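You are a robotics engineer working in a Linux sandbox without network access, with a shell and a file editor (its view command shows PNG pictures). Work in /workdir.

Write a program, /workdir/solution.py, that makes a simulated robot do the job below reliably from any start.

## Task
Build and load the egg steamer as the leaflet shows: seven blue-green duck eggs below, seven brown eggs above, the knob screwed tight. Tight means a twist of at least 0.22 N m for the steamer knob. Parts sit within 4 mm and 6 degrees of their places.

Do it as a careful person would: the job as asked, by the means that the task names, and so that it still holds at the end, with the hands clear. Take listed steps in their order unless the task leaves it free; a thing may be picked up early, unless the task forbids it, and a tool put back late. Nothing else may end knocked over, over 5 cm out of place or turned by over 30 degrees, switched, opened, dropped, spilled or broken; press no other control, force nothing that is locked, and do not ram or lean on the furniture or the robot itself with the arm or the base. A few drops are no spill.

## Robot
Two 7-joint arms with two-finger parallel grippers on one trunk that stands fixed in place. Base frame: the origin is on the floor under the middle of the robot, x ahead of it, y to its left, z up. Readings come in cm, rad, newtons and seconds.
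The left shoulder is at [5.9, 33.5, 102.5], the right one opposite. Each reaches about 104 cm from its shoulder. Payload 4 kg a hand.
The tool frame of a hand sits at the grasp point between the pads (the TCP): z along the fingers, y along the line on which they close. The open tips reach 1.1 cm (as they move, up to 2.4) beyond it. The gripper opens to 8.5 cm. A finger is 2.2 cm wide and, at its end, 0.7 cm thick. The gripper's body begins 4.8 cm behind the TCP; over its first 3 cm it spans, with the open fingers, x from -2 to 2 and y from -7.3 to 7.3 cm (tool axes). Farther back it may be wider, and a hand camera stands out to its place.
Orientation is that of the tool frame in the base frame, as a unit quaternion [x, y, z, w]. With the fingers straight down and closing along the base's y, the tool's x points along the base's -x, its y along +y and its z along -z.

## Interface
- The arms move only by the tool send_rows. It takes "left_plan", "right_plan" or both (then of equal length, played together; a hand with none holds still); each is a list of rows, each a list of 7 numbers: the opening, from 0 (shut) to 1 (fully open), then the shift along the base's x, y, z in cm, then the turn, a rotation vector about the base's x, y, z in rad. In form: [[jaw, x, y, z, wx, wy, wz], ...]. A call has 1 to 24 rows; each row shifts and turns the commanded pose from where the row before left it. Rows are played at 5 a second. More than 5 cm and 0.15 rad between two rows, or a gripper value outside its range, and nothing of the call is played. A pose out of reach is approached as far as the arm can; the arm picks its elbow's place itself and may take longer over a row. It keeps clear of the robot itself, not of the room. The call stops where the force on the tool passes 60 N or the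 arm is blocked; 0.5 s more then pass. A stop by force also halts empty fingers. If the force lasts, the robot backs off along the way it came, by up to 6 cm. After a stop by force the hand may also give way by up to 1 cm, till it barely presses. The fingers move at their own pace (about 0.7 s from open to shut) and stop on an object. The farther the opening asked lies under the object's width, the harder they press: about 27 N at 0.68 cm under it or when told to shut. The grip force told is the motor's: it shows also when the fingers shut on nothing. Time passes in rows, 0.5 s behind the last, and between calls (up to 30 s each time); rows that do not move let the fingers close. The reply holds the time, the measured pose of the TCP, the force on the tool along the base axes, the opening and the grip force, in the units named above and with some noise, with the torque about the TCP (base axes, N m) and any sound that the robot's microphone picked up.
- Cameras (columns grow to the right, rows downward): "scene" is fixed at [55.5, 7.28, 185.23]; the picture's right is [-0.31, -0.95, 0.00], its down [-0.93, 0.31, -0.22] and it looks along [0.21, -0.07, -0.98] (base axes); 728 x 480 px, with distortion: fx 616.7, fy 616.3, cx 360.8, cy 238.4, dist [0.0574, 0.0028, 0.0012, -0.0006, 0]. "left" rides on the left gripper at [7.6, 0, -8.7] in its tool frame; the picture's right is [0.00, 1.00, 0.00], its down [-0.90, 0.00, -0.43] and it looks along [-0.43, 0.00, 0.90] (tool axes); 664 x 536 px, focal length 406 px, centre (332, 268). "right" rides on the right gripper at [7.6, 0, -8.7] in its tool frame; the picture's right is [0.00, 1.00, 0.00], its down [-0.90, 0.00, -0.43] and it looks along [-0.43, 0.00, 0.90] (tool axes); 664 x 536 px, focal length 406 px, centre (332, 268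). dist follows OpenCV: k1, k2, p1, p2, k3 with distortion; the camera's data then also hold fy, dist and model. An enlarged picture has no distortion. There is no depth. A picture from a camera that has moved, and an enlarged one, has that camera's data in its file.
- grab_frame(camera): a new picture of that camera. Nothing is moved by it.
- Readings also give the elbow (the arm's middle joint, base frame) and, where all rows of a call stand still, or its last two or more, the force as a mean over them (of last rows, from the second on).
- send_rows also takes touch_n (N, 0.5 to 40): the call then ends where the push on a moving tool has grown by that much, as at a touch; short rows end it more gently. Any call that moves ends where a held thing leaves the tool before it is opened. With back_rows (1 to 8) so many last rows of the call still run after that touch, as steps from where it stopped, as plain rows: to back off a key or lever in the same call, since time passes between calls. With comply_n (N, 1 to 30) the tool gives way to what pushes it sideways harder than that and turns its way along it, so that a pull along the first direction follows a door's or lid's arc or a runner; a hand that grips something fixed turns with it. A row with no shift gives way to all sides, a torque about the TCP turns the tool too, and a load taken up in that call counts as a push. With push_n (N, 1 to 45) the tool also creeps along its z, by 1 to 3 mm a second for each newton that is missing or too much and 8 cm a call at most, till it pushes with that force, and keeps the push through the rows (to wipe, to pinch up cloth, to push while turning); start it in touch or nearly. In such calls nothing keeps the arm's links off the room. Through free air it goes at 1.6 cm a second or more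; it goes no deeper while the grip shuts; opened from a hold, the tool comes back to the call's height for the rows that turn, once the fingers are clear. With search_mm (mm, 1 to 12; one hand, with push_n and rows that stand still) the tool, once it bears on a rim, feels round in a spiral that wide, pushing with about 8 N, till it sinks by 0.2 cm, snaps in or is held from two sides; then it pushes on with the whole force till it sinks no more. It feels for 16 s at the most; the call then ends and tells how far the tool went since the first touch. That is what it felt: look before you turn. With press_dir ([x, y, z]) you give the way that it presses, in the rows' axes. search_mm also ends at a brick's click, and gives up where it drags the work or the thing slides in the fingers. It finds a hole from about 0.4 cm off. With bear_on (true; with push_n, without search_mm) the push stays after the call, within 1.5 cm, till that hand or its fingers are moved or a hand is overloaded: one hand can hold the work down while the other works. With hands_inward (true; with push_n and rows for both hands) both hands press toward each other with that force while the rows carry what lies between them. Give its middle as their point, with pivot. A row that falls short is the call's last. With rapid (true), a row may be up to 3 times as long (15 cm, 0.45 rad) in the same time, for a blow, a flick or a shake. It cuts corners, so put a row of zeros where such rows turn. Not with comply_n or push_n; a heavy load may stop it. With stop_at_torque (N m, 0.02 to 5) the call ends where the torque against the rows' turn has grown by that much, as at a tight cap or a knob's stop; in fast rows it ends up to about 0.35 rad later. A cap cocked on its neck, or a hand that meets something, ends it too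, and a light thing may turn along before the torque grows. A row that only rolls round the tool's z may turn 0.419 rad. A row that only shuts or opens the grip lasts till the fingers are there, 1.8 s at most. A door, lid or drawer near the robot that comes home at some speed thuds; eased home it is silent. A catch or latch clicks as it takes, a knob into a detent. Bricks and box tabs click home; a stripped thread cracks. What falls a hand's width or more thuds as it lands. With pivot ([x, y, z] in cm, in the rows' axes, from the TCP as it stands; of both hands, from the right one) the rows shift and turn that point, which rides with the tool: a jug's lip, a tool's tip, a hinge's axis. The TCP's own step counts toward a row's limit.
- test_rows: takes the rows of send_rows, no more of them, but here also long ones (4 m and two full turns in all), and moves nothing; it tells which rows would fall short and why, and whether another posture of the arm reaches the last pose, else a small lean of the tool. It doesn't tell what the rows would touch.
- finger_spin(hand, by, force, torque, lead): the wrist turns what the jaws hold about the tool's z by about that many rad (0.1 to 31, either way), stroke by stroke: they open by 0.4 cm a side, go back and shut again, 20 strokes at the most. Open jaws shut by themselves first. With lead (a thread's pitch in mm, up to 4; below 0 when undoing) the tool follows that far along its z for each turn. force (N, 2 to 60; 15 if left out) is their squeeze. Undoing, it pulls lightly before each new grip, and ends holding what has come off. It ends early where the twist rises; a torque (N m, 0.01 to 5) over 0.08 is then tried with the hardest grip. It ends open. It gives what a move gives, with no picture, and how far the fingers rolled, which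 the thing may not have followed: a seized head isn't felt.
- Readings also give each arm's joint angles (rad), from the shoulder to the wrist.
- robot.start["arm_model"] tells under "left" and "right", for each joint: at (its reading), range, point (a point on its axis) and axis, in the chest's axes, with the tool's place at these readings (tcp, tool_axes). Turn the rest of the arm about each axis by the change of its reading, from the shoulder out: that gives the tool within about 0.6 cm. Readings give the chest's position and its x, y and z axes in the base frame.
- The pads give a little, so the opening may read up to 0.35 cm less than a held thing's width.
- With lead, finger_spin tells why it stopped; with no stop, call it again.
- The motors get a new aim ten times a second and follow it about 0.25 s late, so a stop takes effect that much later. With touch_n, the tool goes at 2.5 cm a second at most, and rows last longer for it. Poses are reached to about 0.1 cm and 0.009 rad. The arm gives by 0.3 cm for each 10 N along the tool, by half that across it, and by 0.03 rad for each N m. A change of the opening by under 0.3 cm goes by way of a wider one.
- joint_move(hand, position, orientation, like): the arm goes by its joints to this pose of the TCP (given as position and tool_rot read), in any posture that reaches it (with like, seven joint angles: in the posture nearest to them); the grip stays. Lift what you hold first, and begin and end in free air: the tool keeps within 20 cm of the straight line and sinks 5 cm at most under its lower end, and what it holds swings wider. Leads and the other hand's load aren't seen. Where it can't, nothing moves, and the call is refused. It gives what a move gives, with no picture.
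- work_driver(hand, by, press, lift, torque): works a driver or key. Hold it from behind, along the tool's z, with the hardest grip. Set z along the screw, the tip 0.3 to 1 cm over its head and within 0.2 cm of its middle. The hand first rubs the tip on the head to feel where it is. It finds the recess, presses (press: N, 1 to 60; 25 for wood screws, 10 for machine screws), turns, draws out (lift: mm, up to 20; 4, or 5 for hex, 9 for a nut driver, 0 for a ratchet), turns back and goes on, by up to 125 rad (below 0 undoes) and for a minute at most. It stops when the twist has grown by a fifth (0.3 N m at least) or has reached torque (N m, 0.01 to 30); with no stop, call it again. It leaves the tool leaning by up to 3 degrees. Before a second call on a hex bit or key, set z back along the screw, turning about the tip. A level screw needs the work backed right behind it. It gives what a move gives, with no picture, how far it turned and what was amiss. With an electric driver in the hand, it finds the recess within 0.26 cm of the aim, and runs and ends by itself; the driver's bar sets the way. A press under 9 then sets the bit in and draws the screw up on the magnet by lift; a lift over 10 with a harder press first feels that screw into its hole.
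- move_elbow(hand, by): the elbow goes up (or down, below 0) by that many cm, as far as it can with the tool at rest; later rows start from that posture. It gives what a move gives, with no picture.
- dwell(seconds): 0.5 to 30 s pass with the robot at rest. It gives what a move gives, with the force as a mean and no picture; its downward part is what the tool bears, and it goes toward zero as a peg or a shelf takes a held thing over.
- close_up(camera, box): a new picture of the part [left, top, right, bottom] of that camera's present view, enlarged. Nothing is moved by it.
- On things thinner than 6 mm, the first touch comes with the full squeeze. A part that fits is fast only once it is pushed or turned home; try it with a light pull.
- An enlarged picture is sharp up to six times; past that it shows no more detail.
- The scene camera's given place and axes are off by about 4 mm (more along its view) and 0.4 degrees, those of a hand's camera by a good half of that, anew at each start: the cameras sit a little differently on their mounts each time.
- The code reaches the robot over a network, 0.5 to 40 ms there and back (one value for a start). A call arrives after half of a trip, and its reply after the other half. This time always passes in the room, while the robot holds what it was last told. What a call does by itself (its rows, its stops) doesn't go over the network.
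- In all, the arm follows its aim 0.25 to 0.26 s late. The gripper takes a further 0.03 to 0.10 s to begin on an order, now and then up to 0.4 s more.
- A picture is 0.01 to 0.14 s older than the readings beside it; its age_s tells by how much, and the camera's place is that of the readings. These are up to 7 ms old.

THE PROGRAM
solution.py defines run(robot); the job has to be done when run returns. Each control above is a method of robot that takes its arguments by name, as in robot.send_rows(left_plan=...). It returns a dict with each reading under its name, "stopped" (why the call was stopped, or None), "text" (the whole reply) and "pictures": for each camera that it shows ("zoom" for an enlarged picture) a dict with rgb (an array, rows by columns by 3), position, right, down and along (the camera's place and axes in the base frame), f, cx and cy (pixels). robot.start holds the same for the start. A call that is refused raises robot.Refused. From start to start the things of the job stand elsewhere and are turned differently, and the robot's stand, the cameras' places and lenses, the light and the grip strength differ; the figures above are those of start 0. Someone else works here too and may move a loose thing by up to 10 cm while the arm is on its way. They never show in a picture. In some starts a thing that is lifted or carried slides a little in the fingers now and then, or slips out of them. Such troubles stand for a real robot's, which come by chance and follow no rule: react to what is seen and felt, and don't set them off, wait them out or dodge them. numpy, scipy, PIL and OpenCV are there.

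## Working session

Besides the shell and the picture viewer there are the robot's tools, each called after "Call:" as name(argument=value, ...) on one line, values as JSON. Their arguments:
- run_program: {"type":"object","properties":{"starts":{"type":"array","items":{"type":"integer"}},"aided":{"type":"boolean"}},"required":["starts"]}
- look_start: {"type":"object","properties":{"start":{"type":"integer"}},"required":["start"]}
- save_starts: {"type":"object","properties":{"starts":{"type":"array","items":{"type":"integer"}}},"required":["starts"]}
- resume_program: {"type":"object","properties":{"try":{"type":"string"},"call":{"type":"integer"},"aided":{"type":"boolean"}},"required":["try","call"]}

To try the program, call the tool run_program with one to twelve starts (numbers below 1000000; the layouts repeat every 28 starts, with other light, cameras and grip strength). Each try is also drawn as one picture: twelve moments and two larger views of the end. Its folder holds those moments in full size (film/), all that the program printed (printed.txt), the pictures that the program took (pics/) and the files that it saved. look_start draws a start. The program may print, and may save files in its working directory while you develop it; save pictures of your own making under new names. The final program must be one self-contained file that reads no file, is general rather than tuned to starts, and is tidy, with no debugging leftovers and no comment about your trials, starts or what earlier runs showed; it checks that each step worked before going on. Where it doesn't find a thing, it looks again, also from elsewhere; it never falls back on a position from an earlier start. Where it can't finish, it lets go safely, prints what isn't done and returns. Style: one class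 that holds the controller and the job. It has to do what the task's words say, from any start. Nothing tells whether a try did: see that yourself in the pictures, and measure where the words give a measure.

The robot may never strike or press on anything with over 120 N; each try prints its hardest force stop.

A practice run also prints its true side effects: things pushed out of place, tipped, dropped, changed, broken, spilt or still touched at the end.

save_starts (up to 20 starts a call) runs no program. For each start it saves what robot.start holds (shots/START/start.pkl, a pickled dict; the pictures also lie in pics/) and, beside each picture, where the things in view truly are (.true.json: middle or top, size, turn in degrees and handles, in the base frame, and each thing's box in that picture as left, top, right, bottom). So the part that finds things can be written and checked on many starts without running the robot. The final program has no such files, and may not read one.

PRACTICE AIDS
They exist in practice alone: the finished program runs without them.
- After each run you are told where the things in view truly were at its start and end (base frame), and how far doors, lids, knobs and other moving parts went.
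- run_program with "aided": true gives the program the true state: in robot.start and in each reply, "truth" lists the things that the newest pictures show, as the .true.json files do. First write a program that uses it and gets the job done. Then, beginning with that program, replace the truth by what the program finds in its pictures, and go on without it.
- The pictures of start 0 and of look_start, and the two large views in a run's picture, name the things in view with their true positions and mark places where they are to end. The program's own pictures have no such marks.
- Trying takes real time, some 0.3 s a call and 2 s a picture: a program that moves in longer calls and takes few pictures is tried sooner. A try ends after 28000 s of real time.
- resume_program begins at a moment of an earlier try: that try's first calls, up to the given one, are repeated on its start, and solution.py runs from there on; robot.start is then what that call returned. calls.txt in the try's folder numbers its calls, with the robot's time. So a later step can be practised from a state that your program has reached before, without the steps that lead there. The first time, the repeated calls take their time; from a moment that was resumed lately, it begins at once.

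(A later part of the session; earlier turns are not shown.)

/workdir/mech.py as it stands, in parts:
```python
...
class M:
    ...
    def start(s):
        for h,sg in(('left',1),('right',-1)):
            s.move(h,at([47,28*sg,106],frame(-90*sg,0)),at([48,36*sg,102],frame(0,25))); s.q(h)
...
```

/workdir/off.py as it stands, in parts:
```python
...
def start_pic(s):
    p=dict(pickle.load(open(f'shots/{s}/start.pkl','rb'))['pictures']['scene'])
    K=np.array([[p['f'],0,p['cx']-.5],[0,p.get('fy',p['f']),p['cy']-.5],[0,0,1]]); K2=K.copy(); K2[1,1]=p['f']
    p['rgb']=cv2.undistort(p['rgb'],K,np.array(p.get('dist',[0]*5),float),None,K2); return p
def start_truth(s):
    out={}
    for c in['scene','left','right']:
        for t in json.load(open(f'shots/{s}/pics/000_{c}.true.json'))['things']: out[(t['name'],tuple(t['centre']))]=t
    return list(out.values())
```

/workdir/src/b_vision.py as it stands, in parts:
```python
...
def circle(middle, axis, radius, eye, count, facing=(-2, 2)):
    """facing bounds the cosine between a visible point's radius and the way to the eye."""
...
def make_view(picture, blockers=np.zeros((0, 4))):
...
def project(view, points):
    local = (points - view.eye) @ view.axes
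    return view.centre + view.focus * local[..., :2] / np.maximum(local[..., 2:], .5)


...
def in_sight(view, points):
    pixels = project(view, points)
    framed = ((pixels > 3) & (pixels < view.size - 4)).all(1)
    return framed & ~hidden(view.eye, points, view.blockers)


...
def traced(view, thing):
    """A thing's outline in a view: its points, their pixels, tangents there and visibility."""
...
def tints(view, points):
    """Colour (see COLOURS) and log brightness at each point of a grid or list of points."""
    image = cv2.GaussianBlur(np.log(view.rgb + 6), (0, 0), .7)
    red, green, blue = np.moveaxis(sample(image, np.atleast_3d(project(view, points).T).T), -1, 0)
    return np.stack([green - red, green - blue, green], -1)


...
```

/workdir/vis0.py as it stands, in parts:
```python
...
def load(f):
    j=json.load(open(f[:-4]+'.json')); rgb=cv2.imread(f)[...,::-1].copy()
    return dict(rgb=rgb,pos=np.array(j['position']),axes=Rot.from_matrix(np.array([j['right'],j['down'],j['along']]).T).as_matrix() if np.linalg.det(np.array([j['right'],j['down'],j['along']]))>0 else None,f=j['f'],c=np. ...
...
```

```bash
cd /workdir; cat src/b_vision.py; cat mech.py; cat off.py; cat mont.py
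```

```text
# ---------------------------------------------------------------- outlines
# An outline is an array of points, each with its tangent and a flag for being in sight.

def circle(middle, axis, radius, eye, count, facing=(-2, 2)):
    """facing bounds the cosine between a visible point's radius and the way to the eye."""
    near = unit(eye - middle - ((eye - middle) @ axis) * axis + [1e-6, 2e-6, 0])
    angle = np.linspace(0, 2 * np.pi, count, endpoint=False)[:, None]
    spoke = np.cos(angle) * near + np.sin(angle) * np.cross(axis, near)
    seen = (facing[0] < np.cos(angle)) & (np.cos(angle) < facing[1])
    return np.hstack([middle + radius * spoke, np.cross(axis, spoke), seen])


def flanks(thing, radius, low, high, eye, count, seen=True):
    axis = thing.frame[:, 2]
    across = eye - thing.middle - ((eye - thing.middle) @ axis) * axis
    near, cosine = unit(across), min(radius / (np.linalg.norm(across) + 1e-9), 1)
    side = np.sqrt(1 - cosine ** 2) * np.cross(axis, near)
    spine = np.linspace(along(thing, low), along(thing, high), count + 2)[1:-1]
    points = np.vstack([spine + radius * (cosine * near + sign * side) for sign in (1, -1)])
    return np.c_[points, np.tile([*axis, seen and cosine < .8], (2 * count, 1))]


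def drum(thing, radius, low, high, eye, top_radius=None, bore=None):
    """Outline of a cylinder, with the mouth of its bore."""
    axis = thing.frame[:, 2]
    across = np.linalg.norm(np.cross(eye - thing.middle, axis))
    slope = unit(eye - thing.middle) @ axis
    parts = [flanks(thing, radius, low, high, eye, 2 + int(2.5 * (high - low)))]
    for height, sign, rim in ((high, 1, top_radius or radius), (low, -1, radius)):
        middle = along(thing, height)
        faces = sign * unit(eye - middle) @ axis > .12
        parts.append(circle(middle, axis, rim, eye, 32, (-2 if faces else rim / across + .15, 2)))
        if bore:
            parts.append(circle(middle, axis, bore, eye, 18, (-2 if sign * slope > .3 else 2, 2)))
    return np.vstack(parts)


def egg_outline(egg, eye):
    axis = egg.frame[:, 2]
    level = -np.cos(np.linspace(0, np.pi, 41))
    radii = .99 * egg.radius * np.sqrt(1 - level ** 2) * (1 + .13 * level)
    heights = level * egg.height / 2
    slopes = np.arctan2(-np.gradient(radii), np.gradient(heights))
    ring = circle(egg.middle, unit(egg.middle - eye), 1, egg.middle + [.1, 1, 0], 48)
    normals = ring[:, :3] - egg.middle
    for _ in range(3):
        slope = np.arcsin(np.clip(normals @ axis, -1, 1))
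        points = (egg.middle + np.outer(np.interp(slope, slopes, heights), axis)
                  + np.interp(slope, slopes, radii)[:, None]
                  * unit(normals - np.outer(normals @ axis, axis)))
        rays = unit(points - eye)
        normals = unit(normals - (normals * rays).sum(1, keepdims=True) * rays)
    return np.c_[points, np.cross(normals, rays), ring[:, 6]]


def outline(thing, eye):
    axis, half = thing.frame[:, 2], thing.height / 2
    if thing.kind in EGG_IN_TRAY:
        return egg_outline(thing, eye)
    if thing.kind in FLAT:
        corners = np.array([[1, 1, 0], [-1, 1, 0], [-1, -1, 0], [1, -1, 0]]) * FLAT[thing.kind]
        corners = along(thing, half) + corners @ thing.frame.T
        return np.vstack([np.c_[np.linspace(a, b, 18)[1:-1], np.tile([*unit(b - a), 1], (16, 1))]
                          for a, b in zip(corners, np.roll(corners, 1, 0))])
    if thing.kind == 'foot':
        return circle(along(thing, half), axis, thing.radius, eye, 90)
    if thing.kind == 'rod':
        return np.vstack([circle(along(thing, half), axis, .29, eye, 20),
                          flanks(thing, thing.radius, half - 1.3, half - .25, eye, 6)])
    if thing.kind == 'plate':
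        rim = circle(along(thing, PLATE_THICKNESS - half), axis, thing.radius, eye, 90)
        return np.vstack([rim] + [egg_outline(egg, eye)[::2] for egg in eggs_of(thing)]
                         + [circle(hole(thing, k), axis, HOLE_RADIUS, eye, 30, (-.5, 2))
                            for k in range(7) if k not in thing.eggs])
    if thing.kind == 'knob':
        from_side = unit(eye - thing.middle) @ axis < .3
        return np.vstack([drum(thing, thing.radius, .5 - half, half - .28, eye, top_radius=1.68),
                          flanks(thing, 1., -half, .5 - half, eye, 3, from_side)])
    return drum(thing, thing.radius - .02, -half, half, eye, bore=.49)


# ---------------------------------------------------------------- pictures

def make_view(picture, blockers=np.zeros((0, 4))):
    axes = np.c_[picture['right'], picture['down'], picture['along']]
    rgb = picture['rgb'].astype('f4')
    return SimpleNamespace(
        rgb=rgb, shade=cv2.GaussianBlur(np.log(rgb + 25), (0, 0), .8), fields={},
        eye=np.array(picture['position'], float), axes=Rotation.from_matrix(axes).as_matrix(),
        focus=picture['f'], centre=np.array([picture['cx'], picture['cy']]) - .5,
        size=np.array(rgb.shape[1::-1]), blockers=blockers)


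def remounted(view, x):
    return changed(view, eye=view.eye + view.axes @ x[:3], axes=view.axes @ turn(x[3:]))


def project(view, points):
    local = (points - view.eye) @ view.axes
    return view.centre + view.focus * local[..., :2] / np.maximum(local[..., 2:], .5)


def at_height(view, point, height):
    """Where the line of sight through a point passes that height."""
    return view.eye + (point - view.eye) * (height - view.eye[2]) / (point[2] - view.eye[2])


def pixels_per_cm(view, point):
    return view.focus / max((point - view.eye) @ view.axes[:, 2], 1)


def hidden(eye, points, balls):
    """Which of the points have one of the balls between them and the eye."""
    middles = balls[:, :3] - eye
    distances = np.linalg.norm(middles, axis=1)
    ahead = unit(points - eye) @ middles.T
    return ((distances ** 2 - ahead ** 2 < (balls[:, 3] + .08) ** 2) & (ahead > 0)
            & (ahead < np.linalg.norm(points - eye, axis=1)[:, None])
            & (distances > balls[:, 3] + 1)).any(1)


def in_sight(view, points):
    pixels = project(view, points)
    framed = ((pixels > 3) & (pixels < view.size - 4)).all(1)
    return framed & ~hidden(view.eye, points, view.blockers)


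def sample(image, pixels):
    pixels = pixels.astype('f4')
    return cv2.remap(image, pixels[..., 0], pixels[..., 1], cv2.INTER_LINEAR,
                     borderMode=cv2.BORDER_REPLICATE)


def traced(view, thing):
    """A thing's outline in a view: its points, their pixels, tangents there and visibility."""
    line = outline(thing, view.eye)
    points = line[:, :3]
    pixels = project(view, points)
    tangents = unit(project(view, points + .01 * line[:, 3:6]) - pixels)
    return points, pixels, tangents, (line[:, 6] > 0) & in_sight(view, points)


def edge_field(view, blur):
    """Per pixel, twice the direction of the edge as a complex number of length up to 1."""
    blur = round(max(blur, .8), 1)
    if blur not in view.fields:
        smooth = cv2.GaussianBlur(view.shade, (0, 0), blur)
        slope = np.gradient(smooth, axis=1) + 1j * np.gradient(smooth, axis=0)
        weak = .04 / np.hypot(blur, .8)
        field = (slope ** 2).sum(2) / ((np.abs(slope) ** 2).sum(2) + weak ** 2)
        view.fields[blur] = np.pad(field[1:-1, 1:-1], 1)
    return view.fields[blur]


def agreement(view, thing, blur, shifts=np.zeros((1, 3))):
    """How well the picture's edges follow the outline, from -1 to 1, for each shift of it."""
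    points, _, tangents, seen = traced(view, thing)
    if seen.sum() < 8:
        return np.zeros(len(shifts))
    field = edge_field(view, blur * pixels_per_cm(view, thing.middle))
    pixels = np.rint(np.clip(project(view, points[seen] + shifts[:, None]), 0, view.size - 1))
    found = field[pixels[..., 1].astype(int), pixels[..., 0].astype(int)]
    return -(found * (tangents[seen, 0] - 1j * tangents[seen, 1]) ** 2).real.mean(1)


def nearest_edges(view, thing, reach):
    """For each point of an outline: the edge beside it, its normal per cm, and a weight."""
    _, pixels, tangents, seen = traced(view, thing)
    normals = tangents[:, ::-1] * [1, -1]
    scale = pixels_per_cm(view, thing.middle)
    reach = max(reach * scale, 1.5)
    steps = np.arange(-np.ceil(reach) - 2, np.ceil(reach) + 2.1, .5)
    across = pixels[:, None] + steps[:, None] * normals[:, None]
    profile = sum(sample(view.shade, across + k * tangents[:, None]) for k in (-1.5, 0, 1.5)) / 3
    slope = np.linalg.norm(profile[:, 2:] - profile[:, :-2], axis=2)
    before, here, after, steps = slope[:, :-2], slope[:, 1:-1], slope[:, 2:], steps[2:-2]
    merit = np.sqrt(here) * (here >= np.maximum(before, after)) * np.exp(-(steps / reach) ** 2 / 2)
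    best = np.arange(len(merit)), merit.argmax(1)
    before, here, after = before[best], here[best], after[best]
    offset = steps[best[1]] + np.clip(
        (before - after) / np.minimum(before - 2 * here + after, -1e-9), -1, 1) / 4
    weights = seen * here ** 2 / (here ** 2 + .02 ** 2) * min(scale / 20, 1) ** 2
    return pixels + offset[:, None] * normals, normals / scale, weights


def fit(scene, freedom, reaches):
    """The parameters x for which the outlines of scene(x), pairs of view and thing, fit best."""
    x = np.zeros(len(freedom))
    for reach in reaches:
        edges, normals, weights = map(np.concatenate, zip(
            *(nearest_edges(view, thing, reach) for view, thing in scene(x))))

        def misfit(trial):
            pixels = np.vstack([project(view, outline(thing, view.eye)[:, :3])
                                for view, thing in scene(trial)])
            return ((pixels - edges) * normals).sum(1)

        error = misfit(x)
        slopes = np.array([misfit(x + 1e-4 * e) - error for e in np.eye(len(x))]).T / 1e-4
        step = np.zeros(len(x))
        for _ in range(6):
            trust = weights / (1 + ((error + slopes @ step) / (reach / 3)) ** 2) / .08 ** 2
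            step = -np.linalg.solve((slopes.T * trust) @ slopes + np.diag(freedom ** -2.),
                                    slopes.T @ (trust * error) + x / freedom ** 2)
        x += step
    return x


def locate(thing, views, span, spins=(0,), freedom=RESTING):
    """The thing where its outline fits the views best within span, with the fit's score."""
    step = max(span / 10, .07)
    grid = np.array([[x, y, 0] for x, y in product(np.arange(-span, span + .01, step), repeat=2)])
    turned = [changed(thing, frame=spin(angle) @ thing.frame) for angle in spins]
    scores = np.array([sum(agreement(view, trial, .8 * step, grid) for view in views)
                       for trial in turned]) - .03 * np.linalg.norm(grid, axis=1) / span
    which, where = np.unravel_index(scores.argmax(), scores.shape)
    rough = changed(turned[which], middle=thing.middle + grid[where])
    found = moved(rough, fit(lambda x: [(view, moved(rough, x)) for view in views], freedom,
                             [max(2.5 * step, .25), max(1.2 * step, .15), .1]))
    found.score = np.mean([agreement(view, found, .035)[0] for view in views])
    return found


def tints(view, points):
    """Colour (see COLOURS) and log brightness at each point of a grid or list of points."""
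    image = cv2.GaussianBlur(np.log(view.rgb + 6), (0, 0), .7)
    red, green, blue = np.moveaxis(sample(image, np.atleast_3d(project(view, points).T).T), -1, 0)
    return np.stack([green - red, green - blue, green], -1)


def disc(radius):
    size = 2 * round(radius / MAP_STEP) + 1
    return cv2.getStructuringElement(cv2.MORPH_ELLIPSE, (size, size))


def patches(mask):
    """The connected patches of a mask over MAP as lists of cells, the largest first."""
    count, labels = cv2.connectedComponents(mask.astype('u1'))
    return sorted((np.argwhere(labels == k) for k in range(1, count)), key=len, reverse=True)


def peaks(values, points, least, spacing):
    """The points of the highest values, no two of them nearer than spacing."""
    values, found = values.copy(), []
    while values.max() > least and len(found) < 20:
        found.append(points[values.argmax()])
        values[np.linalg.norm(points - found[-1], axis=1) < spacing] = least
    return found


import numpy as np, time
from scipy.spatial.transform import Rotation
np.set_printoptions(precision=2,suppress=True,linewidth=170)
UP=np.array([0,0,1.])
def turn(v): return Rotation.from_rotvec(v).as_matrix()
def rotvec(m): return Rotation.from_matrix(m).as_rotvec()
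def frame(az,tilt):
    a,t=np.radians([az,tilt]); ca,sa,ct,st=np.cos(a),np.sin(a),np.cos(t),np.sin(t)
    return np.array([[ca*ct,sa*ct,st],[sa,-ca,0],[ca*st,sa*st,-ct]]).T
def at(p,R,d=0.): return np.array(p,float)-R[:,2]*d,R
def swung(pose,c,deg,rise=0.):
    Q=turn(UP*np.radians(deg)); c=np.r_[c[:2],0]
    return c+Q@(pose[0]-c)+UP*rise,Q@pose[1]
class M:
    def __init__(s,robot):
        s.robot=robot; s.state=dict(robot.start)
        s.aim={h:s.pose(h) for h in('left','right')}; s.jaw={h:(0 if s.state[h+'_grip_force']>3 else min(8.5,s.state[h+'_gripper_width'])) for h in s.aim}
    def call(s,name,**kw):
        r=getattr(s.robot,name)(**kw); s.state.update(r); return r
    def pose(s,h): return np.array(s.state[h+'_position']),Rotation.from_quat(s.state[h+'_tool_rot']).as_matrix()
    def rows(s,h,path,step,ease):
        path=[s.aim[h],*path]
        turns=[rotvec(b[1]@a[1].T) for a,b in zip(path,path[1:])]
        cost=np.r_[0,np.cumsum([max(np.linalg.norm(b[0]-a[0])/step,np.linalg.norm(w)/min(.14,.07*step),1e-6) for a,b,w in zip(path,path[1:],turns)])]
        n=1
        while True:
            k=np.arange(n); pace=np.minimum(1,np.minimum((k+1)/2,.15*2.**(n-1-k))) if ease else np.ones(n)
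            if pace.sum()>=cost[-1]: break
            n+=1
        rows=[]; last=path[0]; poses=[last]
        for u in np.cumsum(pace)/pace.sum()*cost[-1]:
            i=min(np.searchsorted(cost,u)-1,len(turns)-1); f=(u-cost[i])/(cost[i+1]-cost[i])
            p=path[i][0]+f*(path[i+1][0]-path[i][0]),turn(f*turns[i])@path[i][1]
            rows.append([s.jaw[h]/8.5,*map(float,p[0]-last[0]),*map(float,rotvec(p[1]@last[1].T))]); last=p; poses.append(p)
        return rows,poses
    def move(s,h,*path,step=4.,jaw=None,**kw):
        if jaw is not None: s.jaw[h]=jaw
        rows,poses=s.rows(h,path,step,'touch_n' not in kw)
        for k in range(0,len(rows),24):
            r=s.call('send_rows',**{h+'_plan':rows[k:k+24]},**kw)
            if r['stopped']: break
        p,R=s.pose(h)
        print(f"  mv {h[0]} t={r['t']} n={len(rows)} to {path[-1][0]} err {p-path[-1][0]} {np.degrees(np.linalg.norm(rotvec(R@path[-1][1].T))):.2f} F {r[h+'_wrist_force']} w {r[h+'_gripper_width']} g {r[h+'_grip_force']}",(r['stopped'] or '')[:90],s.sound(r))
        if not r['stopped'] and np.linalg.norm(p-path[-1][0])>1.5: raise SystemError('off')
        s.aim[h]=(p,R) if r['stopped'] else path[-1]
        return r['stopped']
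    def sound(s,r): return [l for l in r['text'].split('\n') if not l.startswith(('t:','left_','right_','chest','stopped','truth','left joints','right joints'))]
    def grip(s,h,w):
        s.jaw[h]=w; r=s.call('send_rows',**{h+'_plan':[[w/8.5,0,0,0,0,0,0]]})
        print(f"  grip {h[0]} t={r['t']} {w} -> w {r[h+'_gripper_width']} g {r[h+'_grip_force']} F {r[h+'_wrist_force']}",s.sound(r))
    def truth(s,*names):
        r=s.call('grab_frame',camera='scene'); T=r['truth']
        for t in T:
            if any(n in t['name'] for n in names): print('   T',t['name'],t['centre'],'yaw',t['yaw'],'tilt',t['tilt'])
        return T
    def pic(s,h,box=None):
        return s.call('grab_frame',camera=h) if box is None else s.call('close_up',camera=h,box=box)
    def q(s,h): print('   q',h,s.state[h+'_joint angles'],s.state[h+'_elbow'])
    def az(s,h,p): return np.degrees(np.arctan2(p[1]-(33.5 if h=='left' else -33.5),p[0]-5.9))
    def park(s,h): s.move(h,at([48,36*(1 if h=='left' else -1),102],frame(0,25)),jaw=8.5)
    def start(s):
        for h,sg in(('left',1),('right',-1)):
            s.move(h,at([47,28*sg,106],frame(-90*sg,0)),at([48,36*sg,102],frame(0,25))); s.q(h)
    def thread(s,h,g,az,d,width,below,seat,rod,azp=None,tilt=52):
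        """g grip point; below: part's bottom under the grip point"""
        R=frame(az,tilt); g=np.array(g,float)
        s.move(h,at([g[0],g[1],98],R,d),at(g+[0,0,5],R,d),jaw=width+1.6)
        s.move(h,at(g,R,d),step=.5,touch_n=4); s.grip(h,width-.8)
        s.move(h,at(g+[0,0,3],R,d),step=1.5); r=s.call('dwell',seconds=1); print('   weight',r[h+'_wrist_force'],r[h+'_wrist_torque'])
        R2=frame(s.az(h,rod) if azp is None else azp,tilt); top=np.r_[rod,92.3+below]
        s.move(h,at([g[0],g[1],top[2]+3],R,d),at(top+[0,0,3],R2,d),at(top+[0,0,.6],R2,d)); s.q(h)
        s.pic(h,[232,150,432,311])
        if s.move(h,at(top-[0,0,1.5],R2,d),step=.3,touch_n=2):
            r=s.call('send_rows',**{h+'_plan':[[s.jaw[h]/8.5,0,0,0,0,0,0]]*3},push_n=4,search_mm=3,press_dir=[0,0,-1]); print('   search',r['t'],r['stopped'],s.pose(h)[0],s.sound(r)); s.aim[h]=s.pose(h)
        p,R2=s.aim[h]; p=p+d*R2[:,2]
        if p[2]>top[2]-.5: raise SystemError('no bore')
        if p[2]>seat+below-.5: s.move(h,at([p[0],p[1],seat+below-.6],R2,d),step=.5,touch_n=4)
        print('   bottom at',(s.pose(h)[0]+d*R2[:,2])[2]-below)
        s.pic(h); s.grip(h,width+1.4)
        p,R=s.aim[h]; s.move(h,(p-R[:,2]*7,R),(np.r_[(p-R[:,2]*14)[:2],max(98,p[2]+9)],R))
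    def egg(s,h,c,dia,rod,beta,z,last=False,tilt=35,azp=0):
        sg=1 if h=='left' else -1
        off=np.array([.4,0,1.4] if last else [.1,0,1.1])
        def A(p,R): return np.array(p,float)-R@off,R
        R=frame(azp,tilt); g=np.array(c)+[0,0,.3]
        s.move(h,A(np.r_[g[:2],max(z+9,88)]-[3,0,0],R),A(g-R[:,2]*5,R),jaw=dia+.9)
        s.move(h,A(g,R),step=.5,touch_n=3); s.grip(h,dia-.5)
        R2=frame(beta-(0 if last else 20*sg),tilt); hole=np.r_[rod-6.75*np.array([np.cos(np.radians(beta)),np.sin(np.radians(beta))]),z+.3]
        s.move(h,A(g+[0,0,2],R),A([g[0],g[1],z+9],R),A(hole+[0,0,8]-R2[:,2]*1,R2),A(hole+[0,0,4],R2))
        s.move(h,A(hole+[0,0,.7],R2),step=1.5)
        if not last:
            a=s.aim[h]; s.move(h,*[swung(a,rod,sg*k*51.43/8) for k in range(1,9)],step=2)
        p,R=s.aim[h]; s.move(h,(p-[0,0,1.5],R),step=.2,touch_n=1.5); print('   egg z',(s.pose(h)[0]+R@off)[2]-.3); s.q(h)
        if last: s.pic(h)
        s.grip(h,dia+.4)
        p,R=s.aim[h]; s.move(h,(p-R[:,2]*3,R),(p-R[:,2]*7+[0,0,4],R),step=2.5)
import numpy as np, cv2, pickle, json
def start_pic(s):
    p=dict(pickle.load(open(f'shots/{s}/start.pkl','rb'))['pictures']['scene'])
    K=np.array([[p['f'],0,p['cx']-.5],[0,p.get('fy',p['f']),p['cy']-.5],[0,0,1]]); K2=K.copy(); K2[1,1]=p['f']
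    p['rgb']=cv2.undistort(p['rgb'],K,np.array(p.get('dist',[0]*5),float),None,K2); return p
def start_truth(s):
    out={}
    for c in['scene','left','right']:
        for t in json.load(open(f'shots/{s}/pics/000_{c}.true.json'))['things']: out[(t['name'],tuple(t['centre']))]=t
    return list(out.values())
import sys
from PIL import Image, ImageDraw
def mont(files,out,cols=2,scale=1.0,label=True):
    ims=[Image.open(f).convert('RGB') for f in files]
    ims=[i.resize((int(i.width*scale),int(i.height*scale)),Image.LANCZOS) for i in ims]
    w=max(i.width for i in ims);h=max(i.height for i in ims)
    rows=(len(ims)+cols-1)//cols
    M=Image.new('RGB',(w*cols,h*rows))
    for k,i in enumerate(ims):
        if label: ImageDraw.Draw(i).text((3,3),files[k][-32:],fill=(255,255,0))
        M.paste(i,((k%cols)*w,(k//cols)*h))
    M.save(out)
if __name__=='__main__':
    mont(sys.argv[4:],sys.argv[1],int(sys.argv[2]),float(sys.argv[3]))
```

View /workdir/start0/pics/000_scene.png

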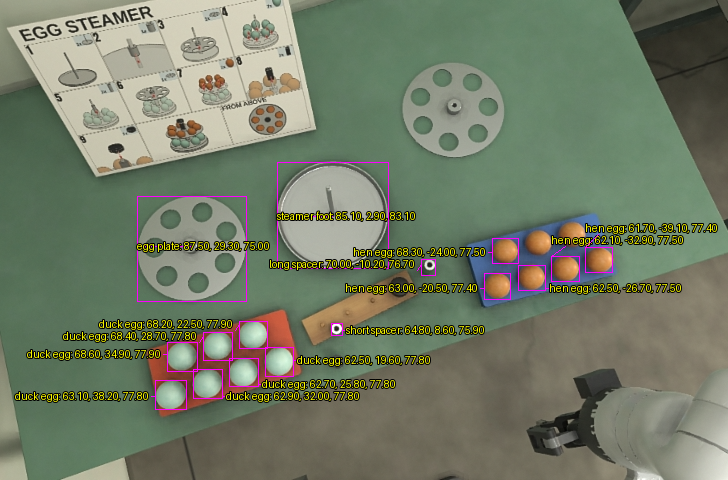

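```bash
cd /workdir; cat vis0.py | head -80; echo ------; cat e5.py; echo -----; cat shots/0/pics/000_scene.true.json | python3 -c "
import json,sys
d=json.load(sys.stdin)
for t in d['things']: print(t)
print({k:v for k,v in d.items() if k!='things'})"; python3 -c "
import pickle
d=pickle.load(open('shots/0/start.pkl','rb'))
print(d.keys()); print({k:(v if k!='rgb' else v.shape) for k,v in d['pictures']['scene'].items()}); print(d['arm_model'])"
```

```text
import numpy as np, cv2, json
from scipy.spatial.transform import Rotation as Rot
from scipy.optimize import least_squares
np.set_printoptions(precision=3,suppress=True,linewidth=170)
def load(f):
    j=json.load(open(f[:-4]+'.json')); rgb=cv2.imread(f)[...,::-1].copy()
    return dict(rgb=rgb,pos=np.array(j['position']),axes=Rot.from_matrix(np.array([j['right'],j['down'],j['along']]).T).as_matrix() if np.linalg.det(np.array([j['right'],j['down'],j['along']]))>0 else None,f=j['f'],c=np.array([j['cx'],j['cy']]))
def project(v,P):
    l=(P-v['pos'])@v['axes']; return v['c']+v['f']*l[...,:2]/l[...,2:]
def back(v,uv,z):
    d=np.concatenate([(np.array(uv,float)-v['c'])/v['f'],np.ones(np.shape(uv)[:-1]+(1,))],-1)@v['axes'].T
    return v['pos']+d*((z-v['pos'][2])/d[...,2:])
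def rect(v,c,z,half,S):
    u=np.arange(-half,half,1/S); U,V=np.meshgrid(u,u)
    P=np.stack([c[0]-V,c[1]-U,z+0*U],-1); m=project(v,P).astype('f4')
    return cv2.remap(v['rgb'],m[...,0],m[...,1],cv2.INTER_LINEAR)
------
def run(robot):
    m=M(robot); t0=time.time(); h='left'; d=1.5
    m.grip(h,4.4); m.aim[h]=m.pose(h)
    c=np.array([85.13,2.92,93.6]); z=93.25
    def twist():
        r=m.call('dwell',seconds=.6); F=np.array(r[h+'_wrist_force']); T=np.array(r[h+'_wrist_torque'])
        print('   twist',T[2]+np.cross(m.pose(h)[0]-c,F)[2]/100,F,T,m.sound(r))
    def arc(a0,a1,z0,z1): return [at(np.r_[c[:2],z0+(z1-z0)*k/10],frame(a0+(a1-a0)*k/10,45),d) for k in range(1,11)]
    m.move(h,at(np.r_[c[:2],z],frame(19,45),d))
    for k in range(45):
        m.grip(h,2.5)
        st=m.move(h,*arc(19,-61,z,z-.025),stop_at_torque=.15); z-=.025
        R=m.aim[h][1]; az=np.degrees(np.arctan2(R[1,0],R[0,0]))
        if st: 
            print('stroke',k,'az',az,m.state[h+'_wrist_torque']); twist(); m.truth('knob','foot')
            if az>-45:
                for j in range(6):
                    m.move(h,at(np.r_[c[:2],z],frame(az-2,45),d)); az-=2; twist()
                    if m.state[h+'_wrist_torque'][2]>.4: break
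                m.truth('knob','foot','plate','sleeve')
                if m.state[h+'_wrist_torque'][2]>.4: break
        m.grip(h,4.4)
        if k%6==5: m.truth('knob')
        m.move(h,*arc(az,19,z,z))
    m.grip(h,5); p,R=m.aim[h]; m.move(h,(p-R[:,2]*6,R)); m.pic(h); m.truth('knob','foot','egg')
    m.park(h)
    # side views for shapes
    m.move('right',at([72,-14,90],frame(50,70))); m.pic('right')
    m.move('right',at([70,-16,84],frame(50,75))); m.pic('right')
    print(time.time()-t0)
-----
{'name': 'steamer foot', 'centre': [85.1, 2.9, 83.1], 'size': [20.4, 20.4, 18.3], 'yaw': -99.0, 'tilt': 0, 'foot_top_z': [74.0, 92.3], 'box': [277, 162, 388, 268]}
{'name': 'short spacer', 'centre': [64.8, 8.6, 75.9], 'size': [1.9, 1.9, 2.2], 'yaw': -87.0, 'tilt': 0, 'foot_top_z': [74.8, 77.0], 'box': [331, 323, 342, 335]}
{'name': 'duck egg', 'centre': [63.1, 38.2, 77.8], 'size': [6.0, 4.6, 4.7], 'yaw': 7.0, 'tilt': 90, 'foot_top_z': [74.8, 80.8], 'box': [155, 380, 186, 409]}
{'name': 'duck egg', 'centre': [62.9, 32.0, 77.8], 'size': [6.0, 4.6, 4.7], 'yaw': -11.0, 'tilt': 90, 'foot_top_z': [74.8, 80.8], 'box': [193, 369, 222, 398]}
{'name': 'duck egg', 'centre': [62.7, 25.8, 77.8], 'size': [6.0, 4.6, 4.7], 'yaw': 7.0, 'tilt': 90, 'foot_top_z': [74.8, 80.8], 'box': [229, 358, 258, 386]}
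{'name': 'duck egg', 'centre': [62.5, 19.6, 77.8], 'size': [6.0, 4.6, 4.7], 'yaw': 22.0, 'tilt': 90, 'foot_top_z': [74.8, 80.8], 'box': [265, 347, 293, 376]}
{'name': 'duck egg', 'centre': [68.6, 34.9, 77.9], 'size': [6.0, 4.6, 4.7], 'yaw': 5.0, 'tilt': 90, 'foot_top_z': [74.8, 80.9], 'box': [167, 342, 197, 371]}
{'name': 'duck egg', 'centre': [68.4, 28.7, 77.8], 'size': [6.0, 4.6, 4.7], 'yaw': 178.0, 'tilt': 90, 'foot_top_z': [74.8, 80.8], 'box': [203, 332, 232, 360]}
{'name': 'duck egg', 'centre': [68.2, 22.5, 77.9], 'size': [6.0, 4.6, 4.7], 'yaw': -8.0, 'tilt': 90, 'foot_top_z': [74.8, 80.9], 'box': [239, 321, 267, 348]}
{'name': 'egg plate', 'centre': [87.5, 29.3, 75.0], 'size': [19.6, 19.6, 2.0], 'yaw': 8.0, 'tilt': 0, 'foot_top_z': [74.0, 76.0], 'box': [137, 196, 246, 301]}
{'name': 'long spacer', 'centre': [70.0, -10.2, 76.7], 'size': [1.9, 1.9, 5.5], 'yaw': 82.0, 'tilt': 0, 'foot_top_z': [74.0, 79.5], 'box': [421, 259, 435, 275]}
{'name': 'hen egg', 'centre': [63.0, -20.5, 77.4], 'size': [5.6, 4.3, 4.4], 'yaw': 86.0, 'tilt': 90, 'foot_top_z': [74.6, 80.3], 'box': [484, 273, 510, 299]}
{'name': 'hen egg', 'centre': [62.5, -26.7, 77.5], 'size': [5.6, 4.3, 4.4], 'yaw': -47.0, 'tilt': 90, 'foot_top_z': [74.6, 80.3], 'box': [518, 265, 545, 290]}
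{'name': 'hen egg', 'centre': [62.1, -32.9, 77.5], 'size': [5.6, 4.3, 4.4], 'yaw': 39.0, 'tilt': 90, 'foot_top_z': [74.6, 80.3], 'box': [551, 256, 579, 281]}
{'name': 'hen egg', 'centre': [61.7, -39.1, 77.4], 'size': [5.6, 4.3, 4.4], 'yaw': -151.0, 'tilt': 90, 'foot_top_z': [74.6, 80.3], 'box': [585, 247, 612, 272]}
{'name': 'hen egg', 'centre': [68.3, -24.0, 77.5], 'size': [5.6, 4.3, 4.4], 'yaw': 16.0, 'tilt': 90, 'foot_top_z': [74.7, 80.3], 'box': [492, 238, 518, 263]}
{'time_s': 0.0}
dict_keys(['stopped', 'text', 't', 'left_position', 'left_tool_rot', 'left_wrist_force', 'left_wrist_torque', 'left_gripper_width', 'left_grip_force', 'left_joint angles', 'left_elbow', 'right_position', 'right_tool_rot', 'right_wrist_force', 'right_wrist_torque', 'right_gripper_width', 'right_grip_force', 'right_joint angles', 'right_elbow', 'chest position', 'chest axes', 'pictures', 'arm_model'])
{'position': array([ 55.5 ,   7.28, 185.23]), 'right': array([-0.3148, -0.9492,  0.    ]), 'down': array([-0.9257,  0.307 , -0.2209]), 'along': array([ 0.2097, -0.0696, -0.9753]), 'f': 616.7, 'cx': 360.8, 'cy': 238.4, 'fy': 616.3, 'dist': array([ 0.0574,  0.0028,  0.0012, -0.0006,  0.    ]), 'model': 'radial', 'age_s': 0.074, 'rgb': (480, 728, 3)}
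{'left': {'at': [-0.10105, 0.27297, -0.65555, 1.5495, 0.16825, 1.37637, 2.57244], 'range': [[-3.05433, 3.05433], [-2.19911, 2.19911], [-3.05433, 3.05433], [0.03491, 2.53073], [-3.05433, 3.05433], [-2.04204, 2.04204], [-3.05433, 3.05433]], 'point': [[6.0, 33.0, -12.84], [5.95, 33.53, 0.0], [11.52, 34.74, 20.26], [16.84, 34.77, 40.62], [33.75, 23.21, 36.7], [42.49, 17.6, 34.66], [42.49, 17.58, 17.91]], 'axis': [[0.0, 0.0, -1.0], [-0.1009, 0.9949, 0.0], [0.2682, 0.0272, 0.963], [0.5041, 0.8479, -0.1643], [0.8265, -0.5288, -0.1931], [0.5389, 0.8424, 0.0], [0.0001, -0.0001, -1.0]], 'slides': [False, False, False, False, False, False, False], 'tcp': [42.49, 17.58, 3.71], 'tool_axes': [[-1.0, -0.0001, -0.0001], [-0.0001, 1.0, -0.0001], [0.0001, -0.0001, -1.0]]}, 'right': {'at': [-0.13491, 0.31713, -0.78365, 1.44391, 0.22288, 1.47131, 2.49582], 'range': [[-3.05433, 3.05433], [-2.19911, 2.19911], [-3.05433, 3.05433], [0.03491, 2.53073], [-3.05433, 3.05433], [-2.04204, 2.04204], [-3.05433, 3.05433]], 'point': [[6.0, -33.0, -12.84], [5.93, -33.53, 0.0], [12.34, -35.05, 19.99], [18.48, -35.43, 40.12], [34.68, -22.44, 38.2], [43.09, -16.08, 37.15], [43.09, -16.06, 20.4]], 'axis': [[0.0, 0.0, 1.0], [0.1346, 0.9909, 0.0], [-0.309, 0.042, -0.9501], [-0.5693, 0.7921, 0.2201], [-0.7948, -0.5987, 0.0989], [-0.6017, 0.7987, 0.0001], [-0.0003, -0.0004, 1.0]], 'slides': [False, False, False, False, False, False, False], 'tcp': [43.09, -16.06, 6.2], 'tool_axes': [[-1.0, 0.0001, -0.0003], [0.0001, 1.0, 0.0004], [0.0003, 0.0004, -1.0]]}}
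```

```bash
cd /workdir; python3 mont.py tmp/m1.png 3 0.85 $(for i in 1 2 3 4 5 6; do echo shots/$i/pics/000_scene.png; done); python3 mont.py tmp/m2.png 3 0.85 $(for i in 7 8 9 10 11 12 13; do echo shots/$i/pics/000_scene.png; done)
```

```text
(no output)
```

View /workdir/tmp/m1.png

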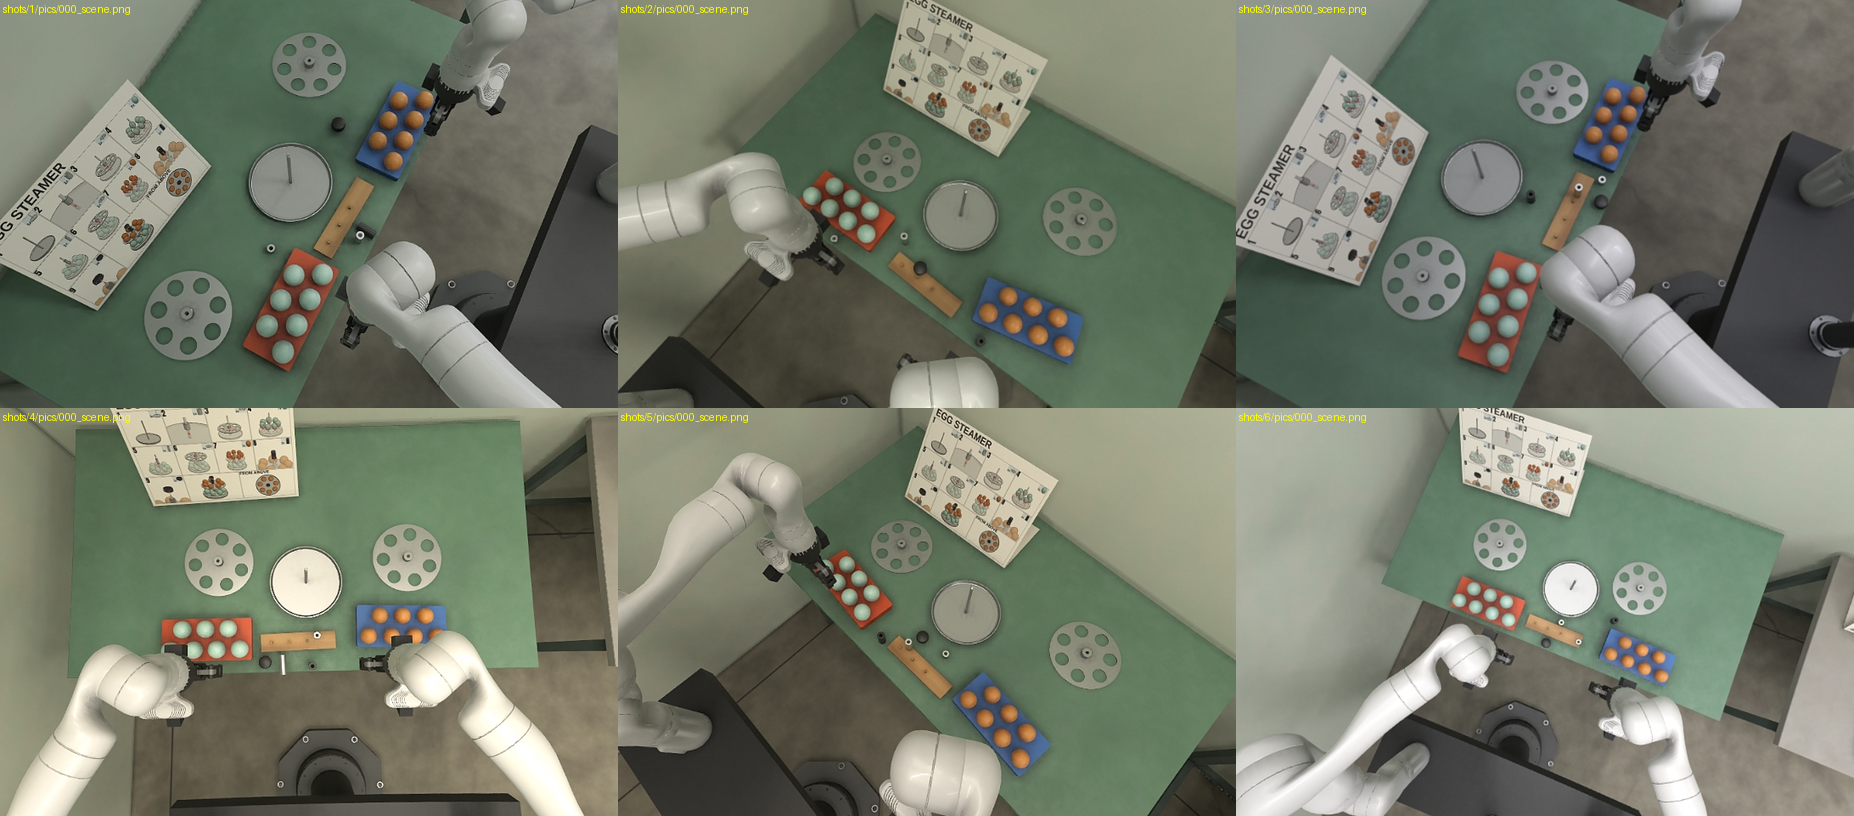

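View /workdir/tmp/m2.png

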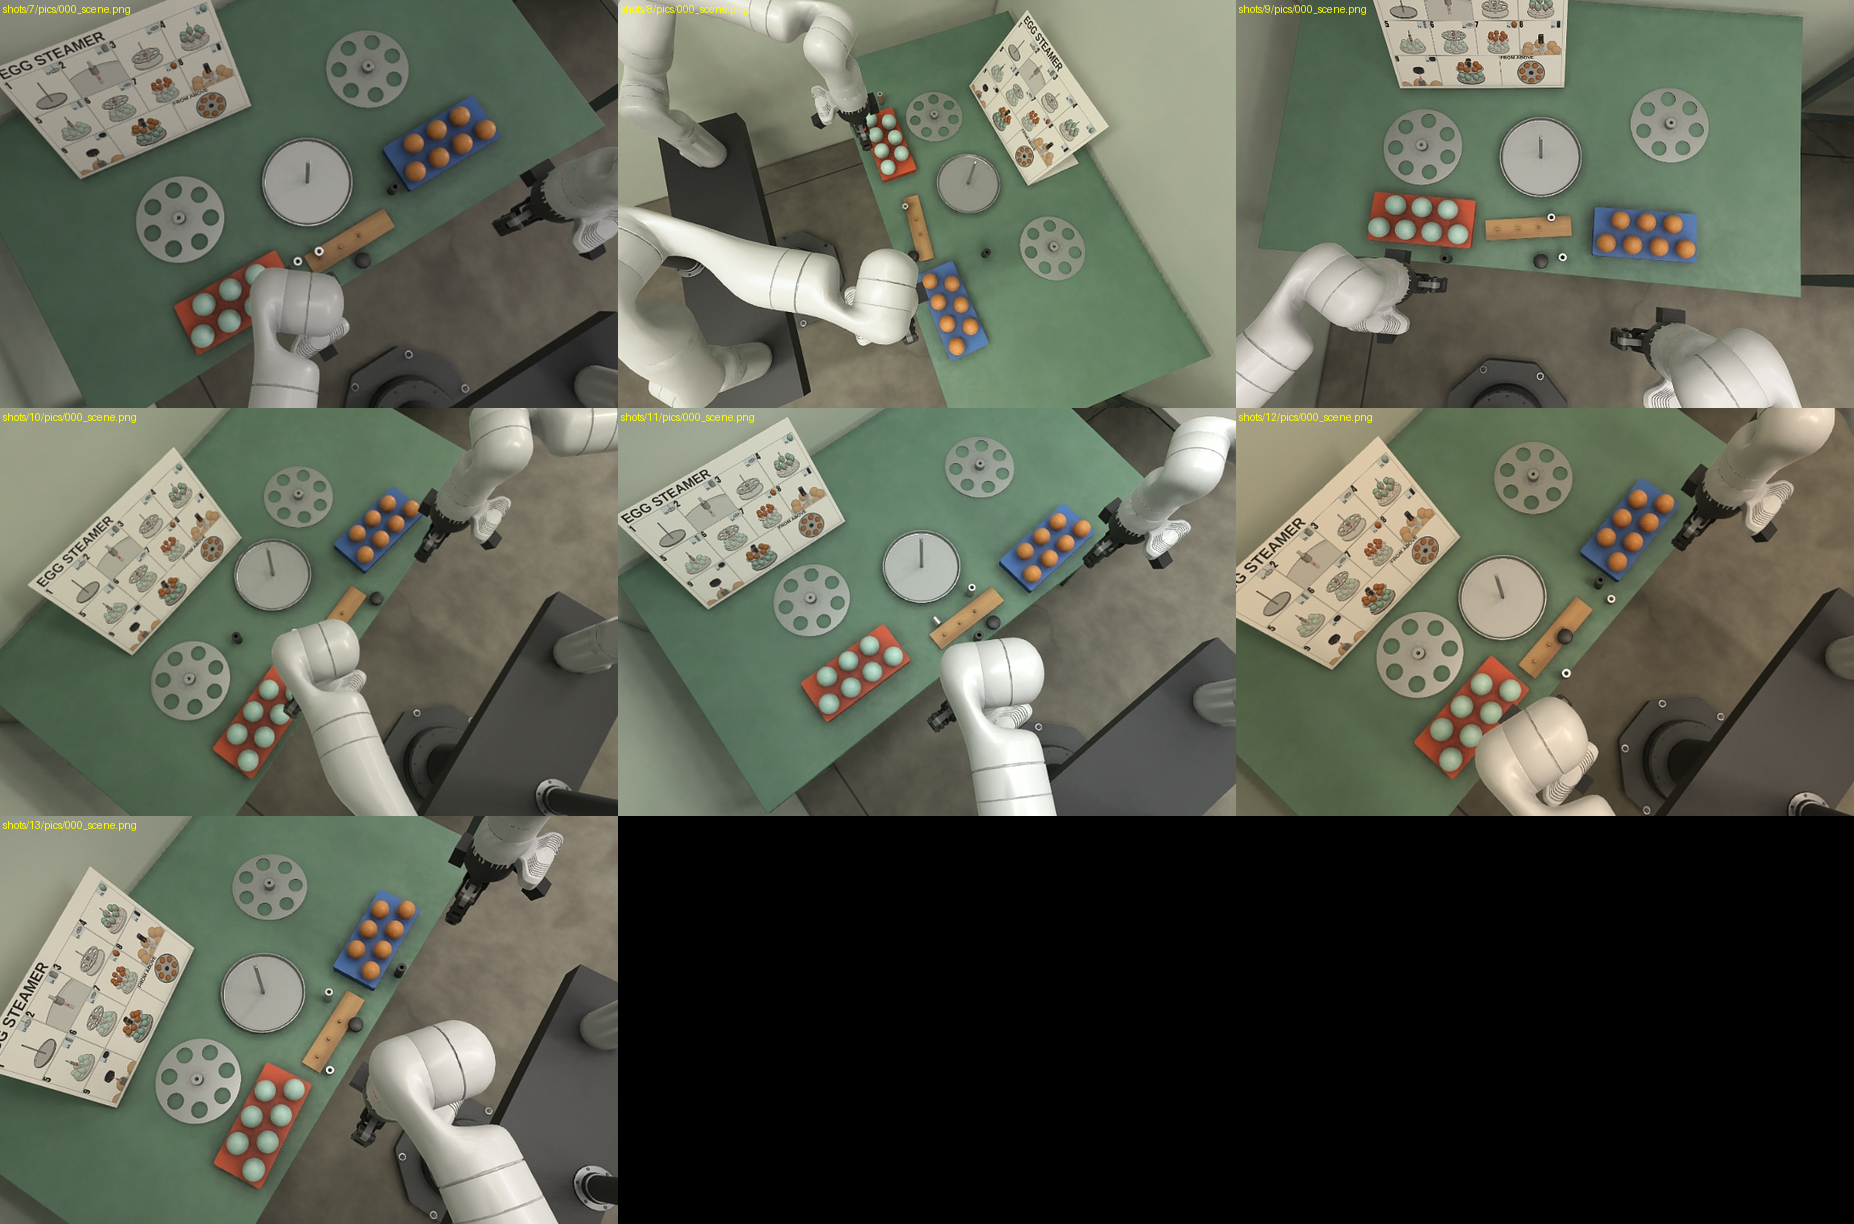

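```bash
cd /workdir; cat > lib.py <<'EOF'
import glob,os,pickle,json,time
_here=os.path.dirname(os.path.abspath(__file__))
for _f in sorted(glob.glob(_here+'/src/[a-w]_*.py')): exec(compile(open(_f).read(),_f,'exec'))
np.set_printoptions(precision=2,suppress=True,linewidth=170)
from off import start_pic,start_truth
def load_pic(f):
    j=json.load(open(f[:-4]+'.json')); j['rgb']=cv2.imread(f)[...,::-1].copy(); return j
def overlay(view,things,scale=2,text=True):
    im=cv2.resize(np.clip(view.rgb,0,255).astype('u1')[...,::-1],None,fx=scale,fy=scale,interpolation=cv2.INTER_CUBIC)
    for t in things:
        _,px,_,seen=traced(view,t)
        for p,s in zip(px,seen):
            if s: cv2.circle(im,tuple(np.clip((p+.5)*scale*8-4,-1e5,1e5).astype(int).tolist()),8,(255,0,255),-1,cv2.LINE_AA,3)
        if text: cv2.putText(im,f'{t.kind[:5]} {t.score:.2f}',tuple(np.clip(project(view,t.middle)*scale,-1e5,1e5).astype(int).tolist()),0,.4,(0,255,255),1,cv2.LINE_AA)
    return im
EOF
cat > tmp/t_col.py <<'EOF'
from lib import *
ims=[]
pal={'table':(0,90,0),'grey':(150,150,150),'duck egg':(255,255,150),'brown':(30,120,200),'red tray':(0,0,255),'blue tray':(255,0,0)}
for s in range(14):
    v=make_view(start_pic(s))
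    P=np.dstack([MAP,np.full(MAP.shape[:2],76.)])
    t=tints(v,P); seen=in_sight(v,P.reshape(-1,3)).reshape(P.shape[:2])
    tab=np.array(TABLE_COLOUR)
    for r in(.2,.1): 
        near=seen&(np.linalg.norm(t[...,:2]-tab,axis=-1)<r); tab=np.median(t[near][:,:2],0)
    lv=np.median(t[near][:,2])
    cl=np.linalg.norm(t[...,None,:2]-tab-np.array(list(COLOURS.values())),axis=-1).argmin(-1)
    T=start_truth(s)
    E=[x for x in T if x['name']=='duck egg']
    e=tints(v,np.array([x['centre'] for x in E]))[:,0]-np.r_[tab,lv]
    print(s,tab,round(float(lv),2),'duck',np.median(e,0))
    im=np.array(list(pal.values()),'u1')[cl]*seen[...,None]
    ims.append(im[::-1,::-1].astype('u1'))
ims.append(ims[0]*0)
cv2.imwrite('tmp/m1.png',np.vstack([np.hstack(ims[k:k+3]) for k in range(0,15,3)]))
EOF
PYTHONPATH=. python3 tmp/t_col.py
```

```text
Traceback (most recent call last):
  File "/workdir/tmp/t_col.py", line 1, in <module>
    from lib import *
  File "/workdir/lib.py", line 3, in <module>
    for _f in sorted(glob.glob(_here+'/src/[a-w]_*.py')): exec(compile(open(_f).read(),_f,'exec'))
                                                          ~~~~^^^^^^^^^^^^^^^^^^^^^^^^^^^^^^^^^^^^
  File "/workdir/src/a_geometry.py", line 9, in <module>
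    import cv2
ModuleNotFoundError: No module named 'cv2'
```

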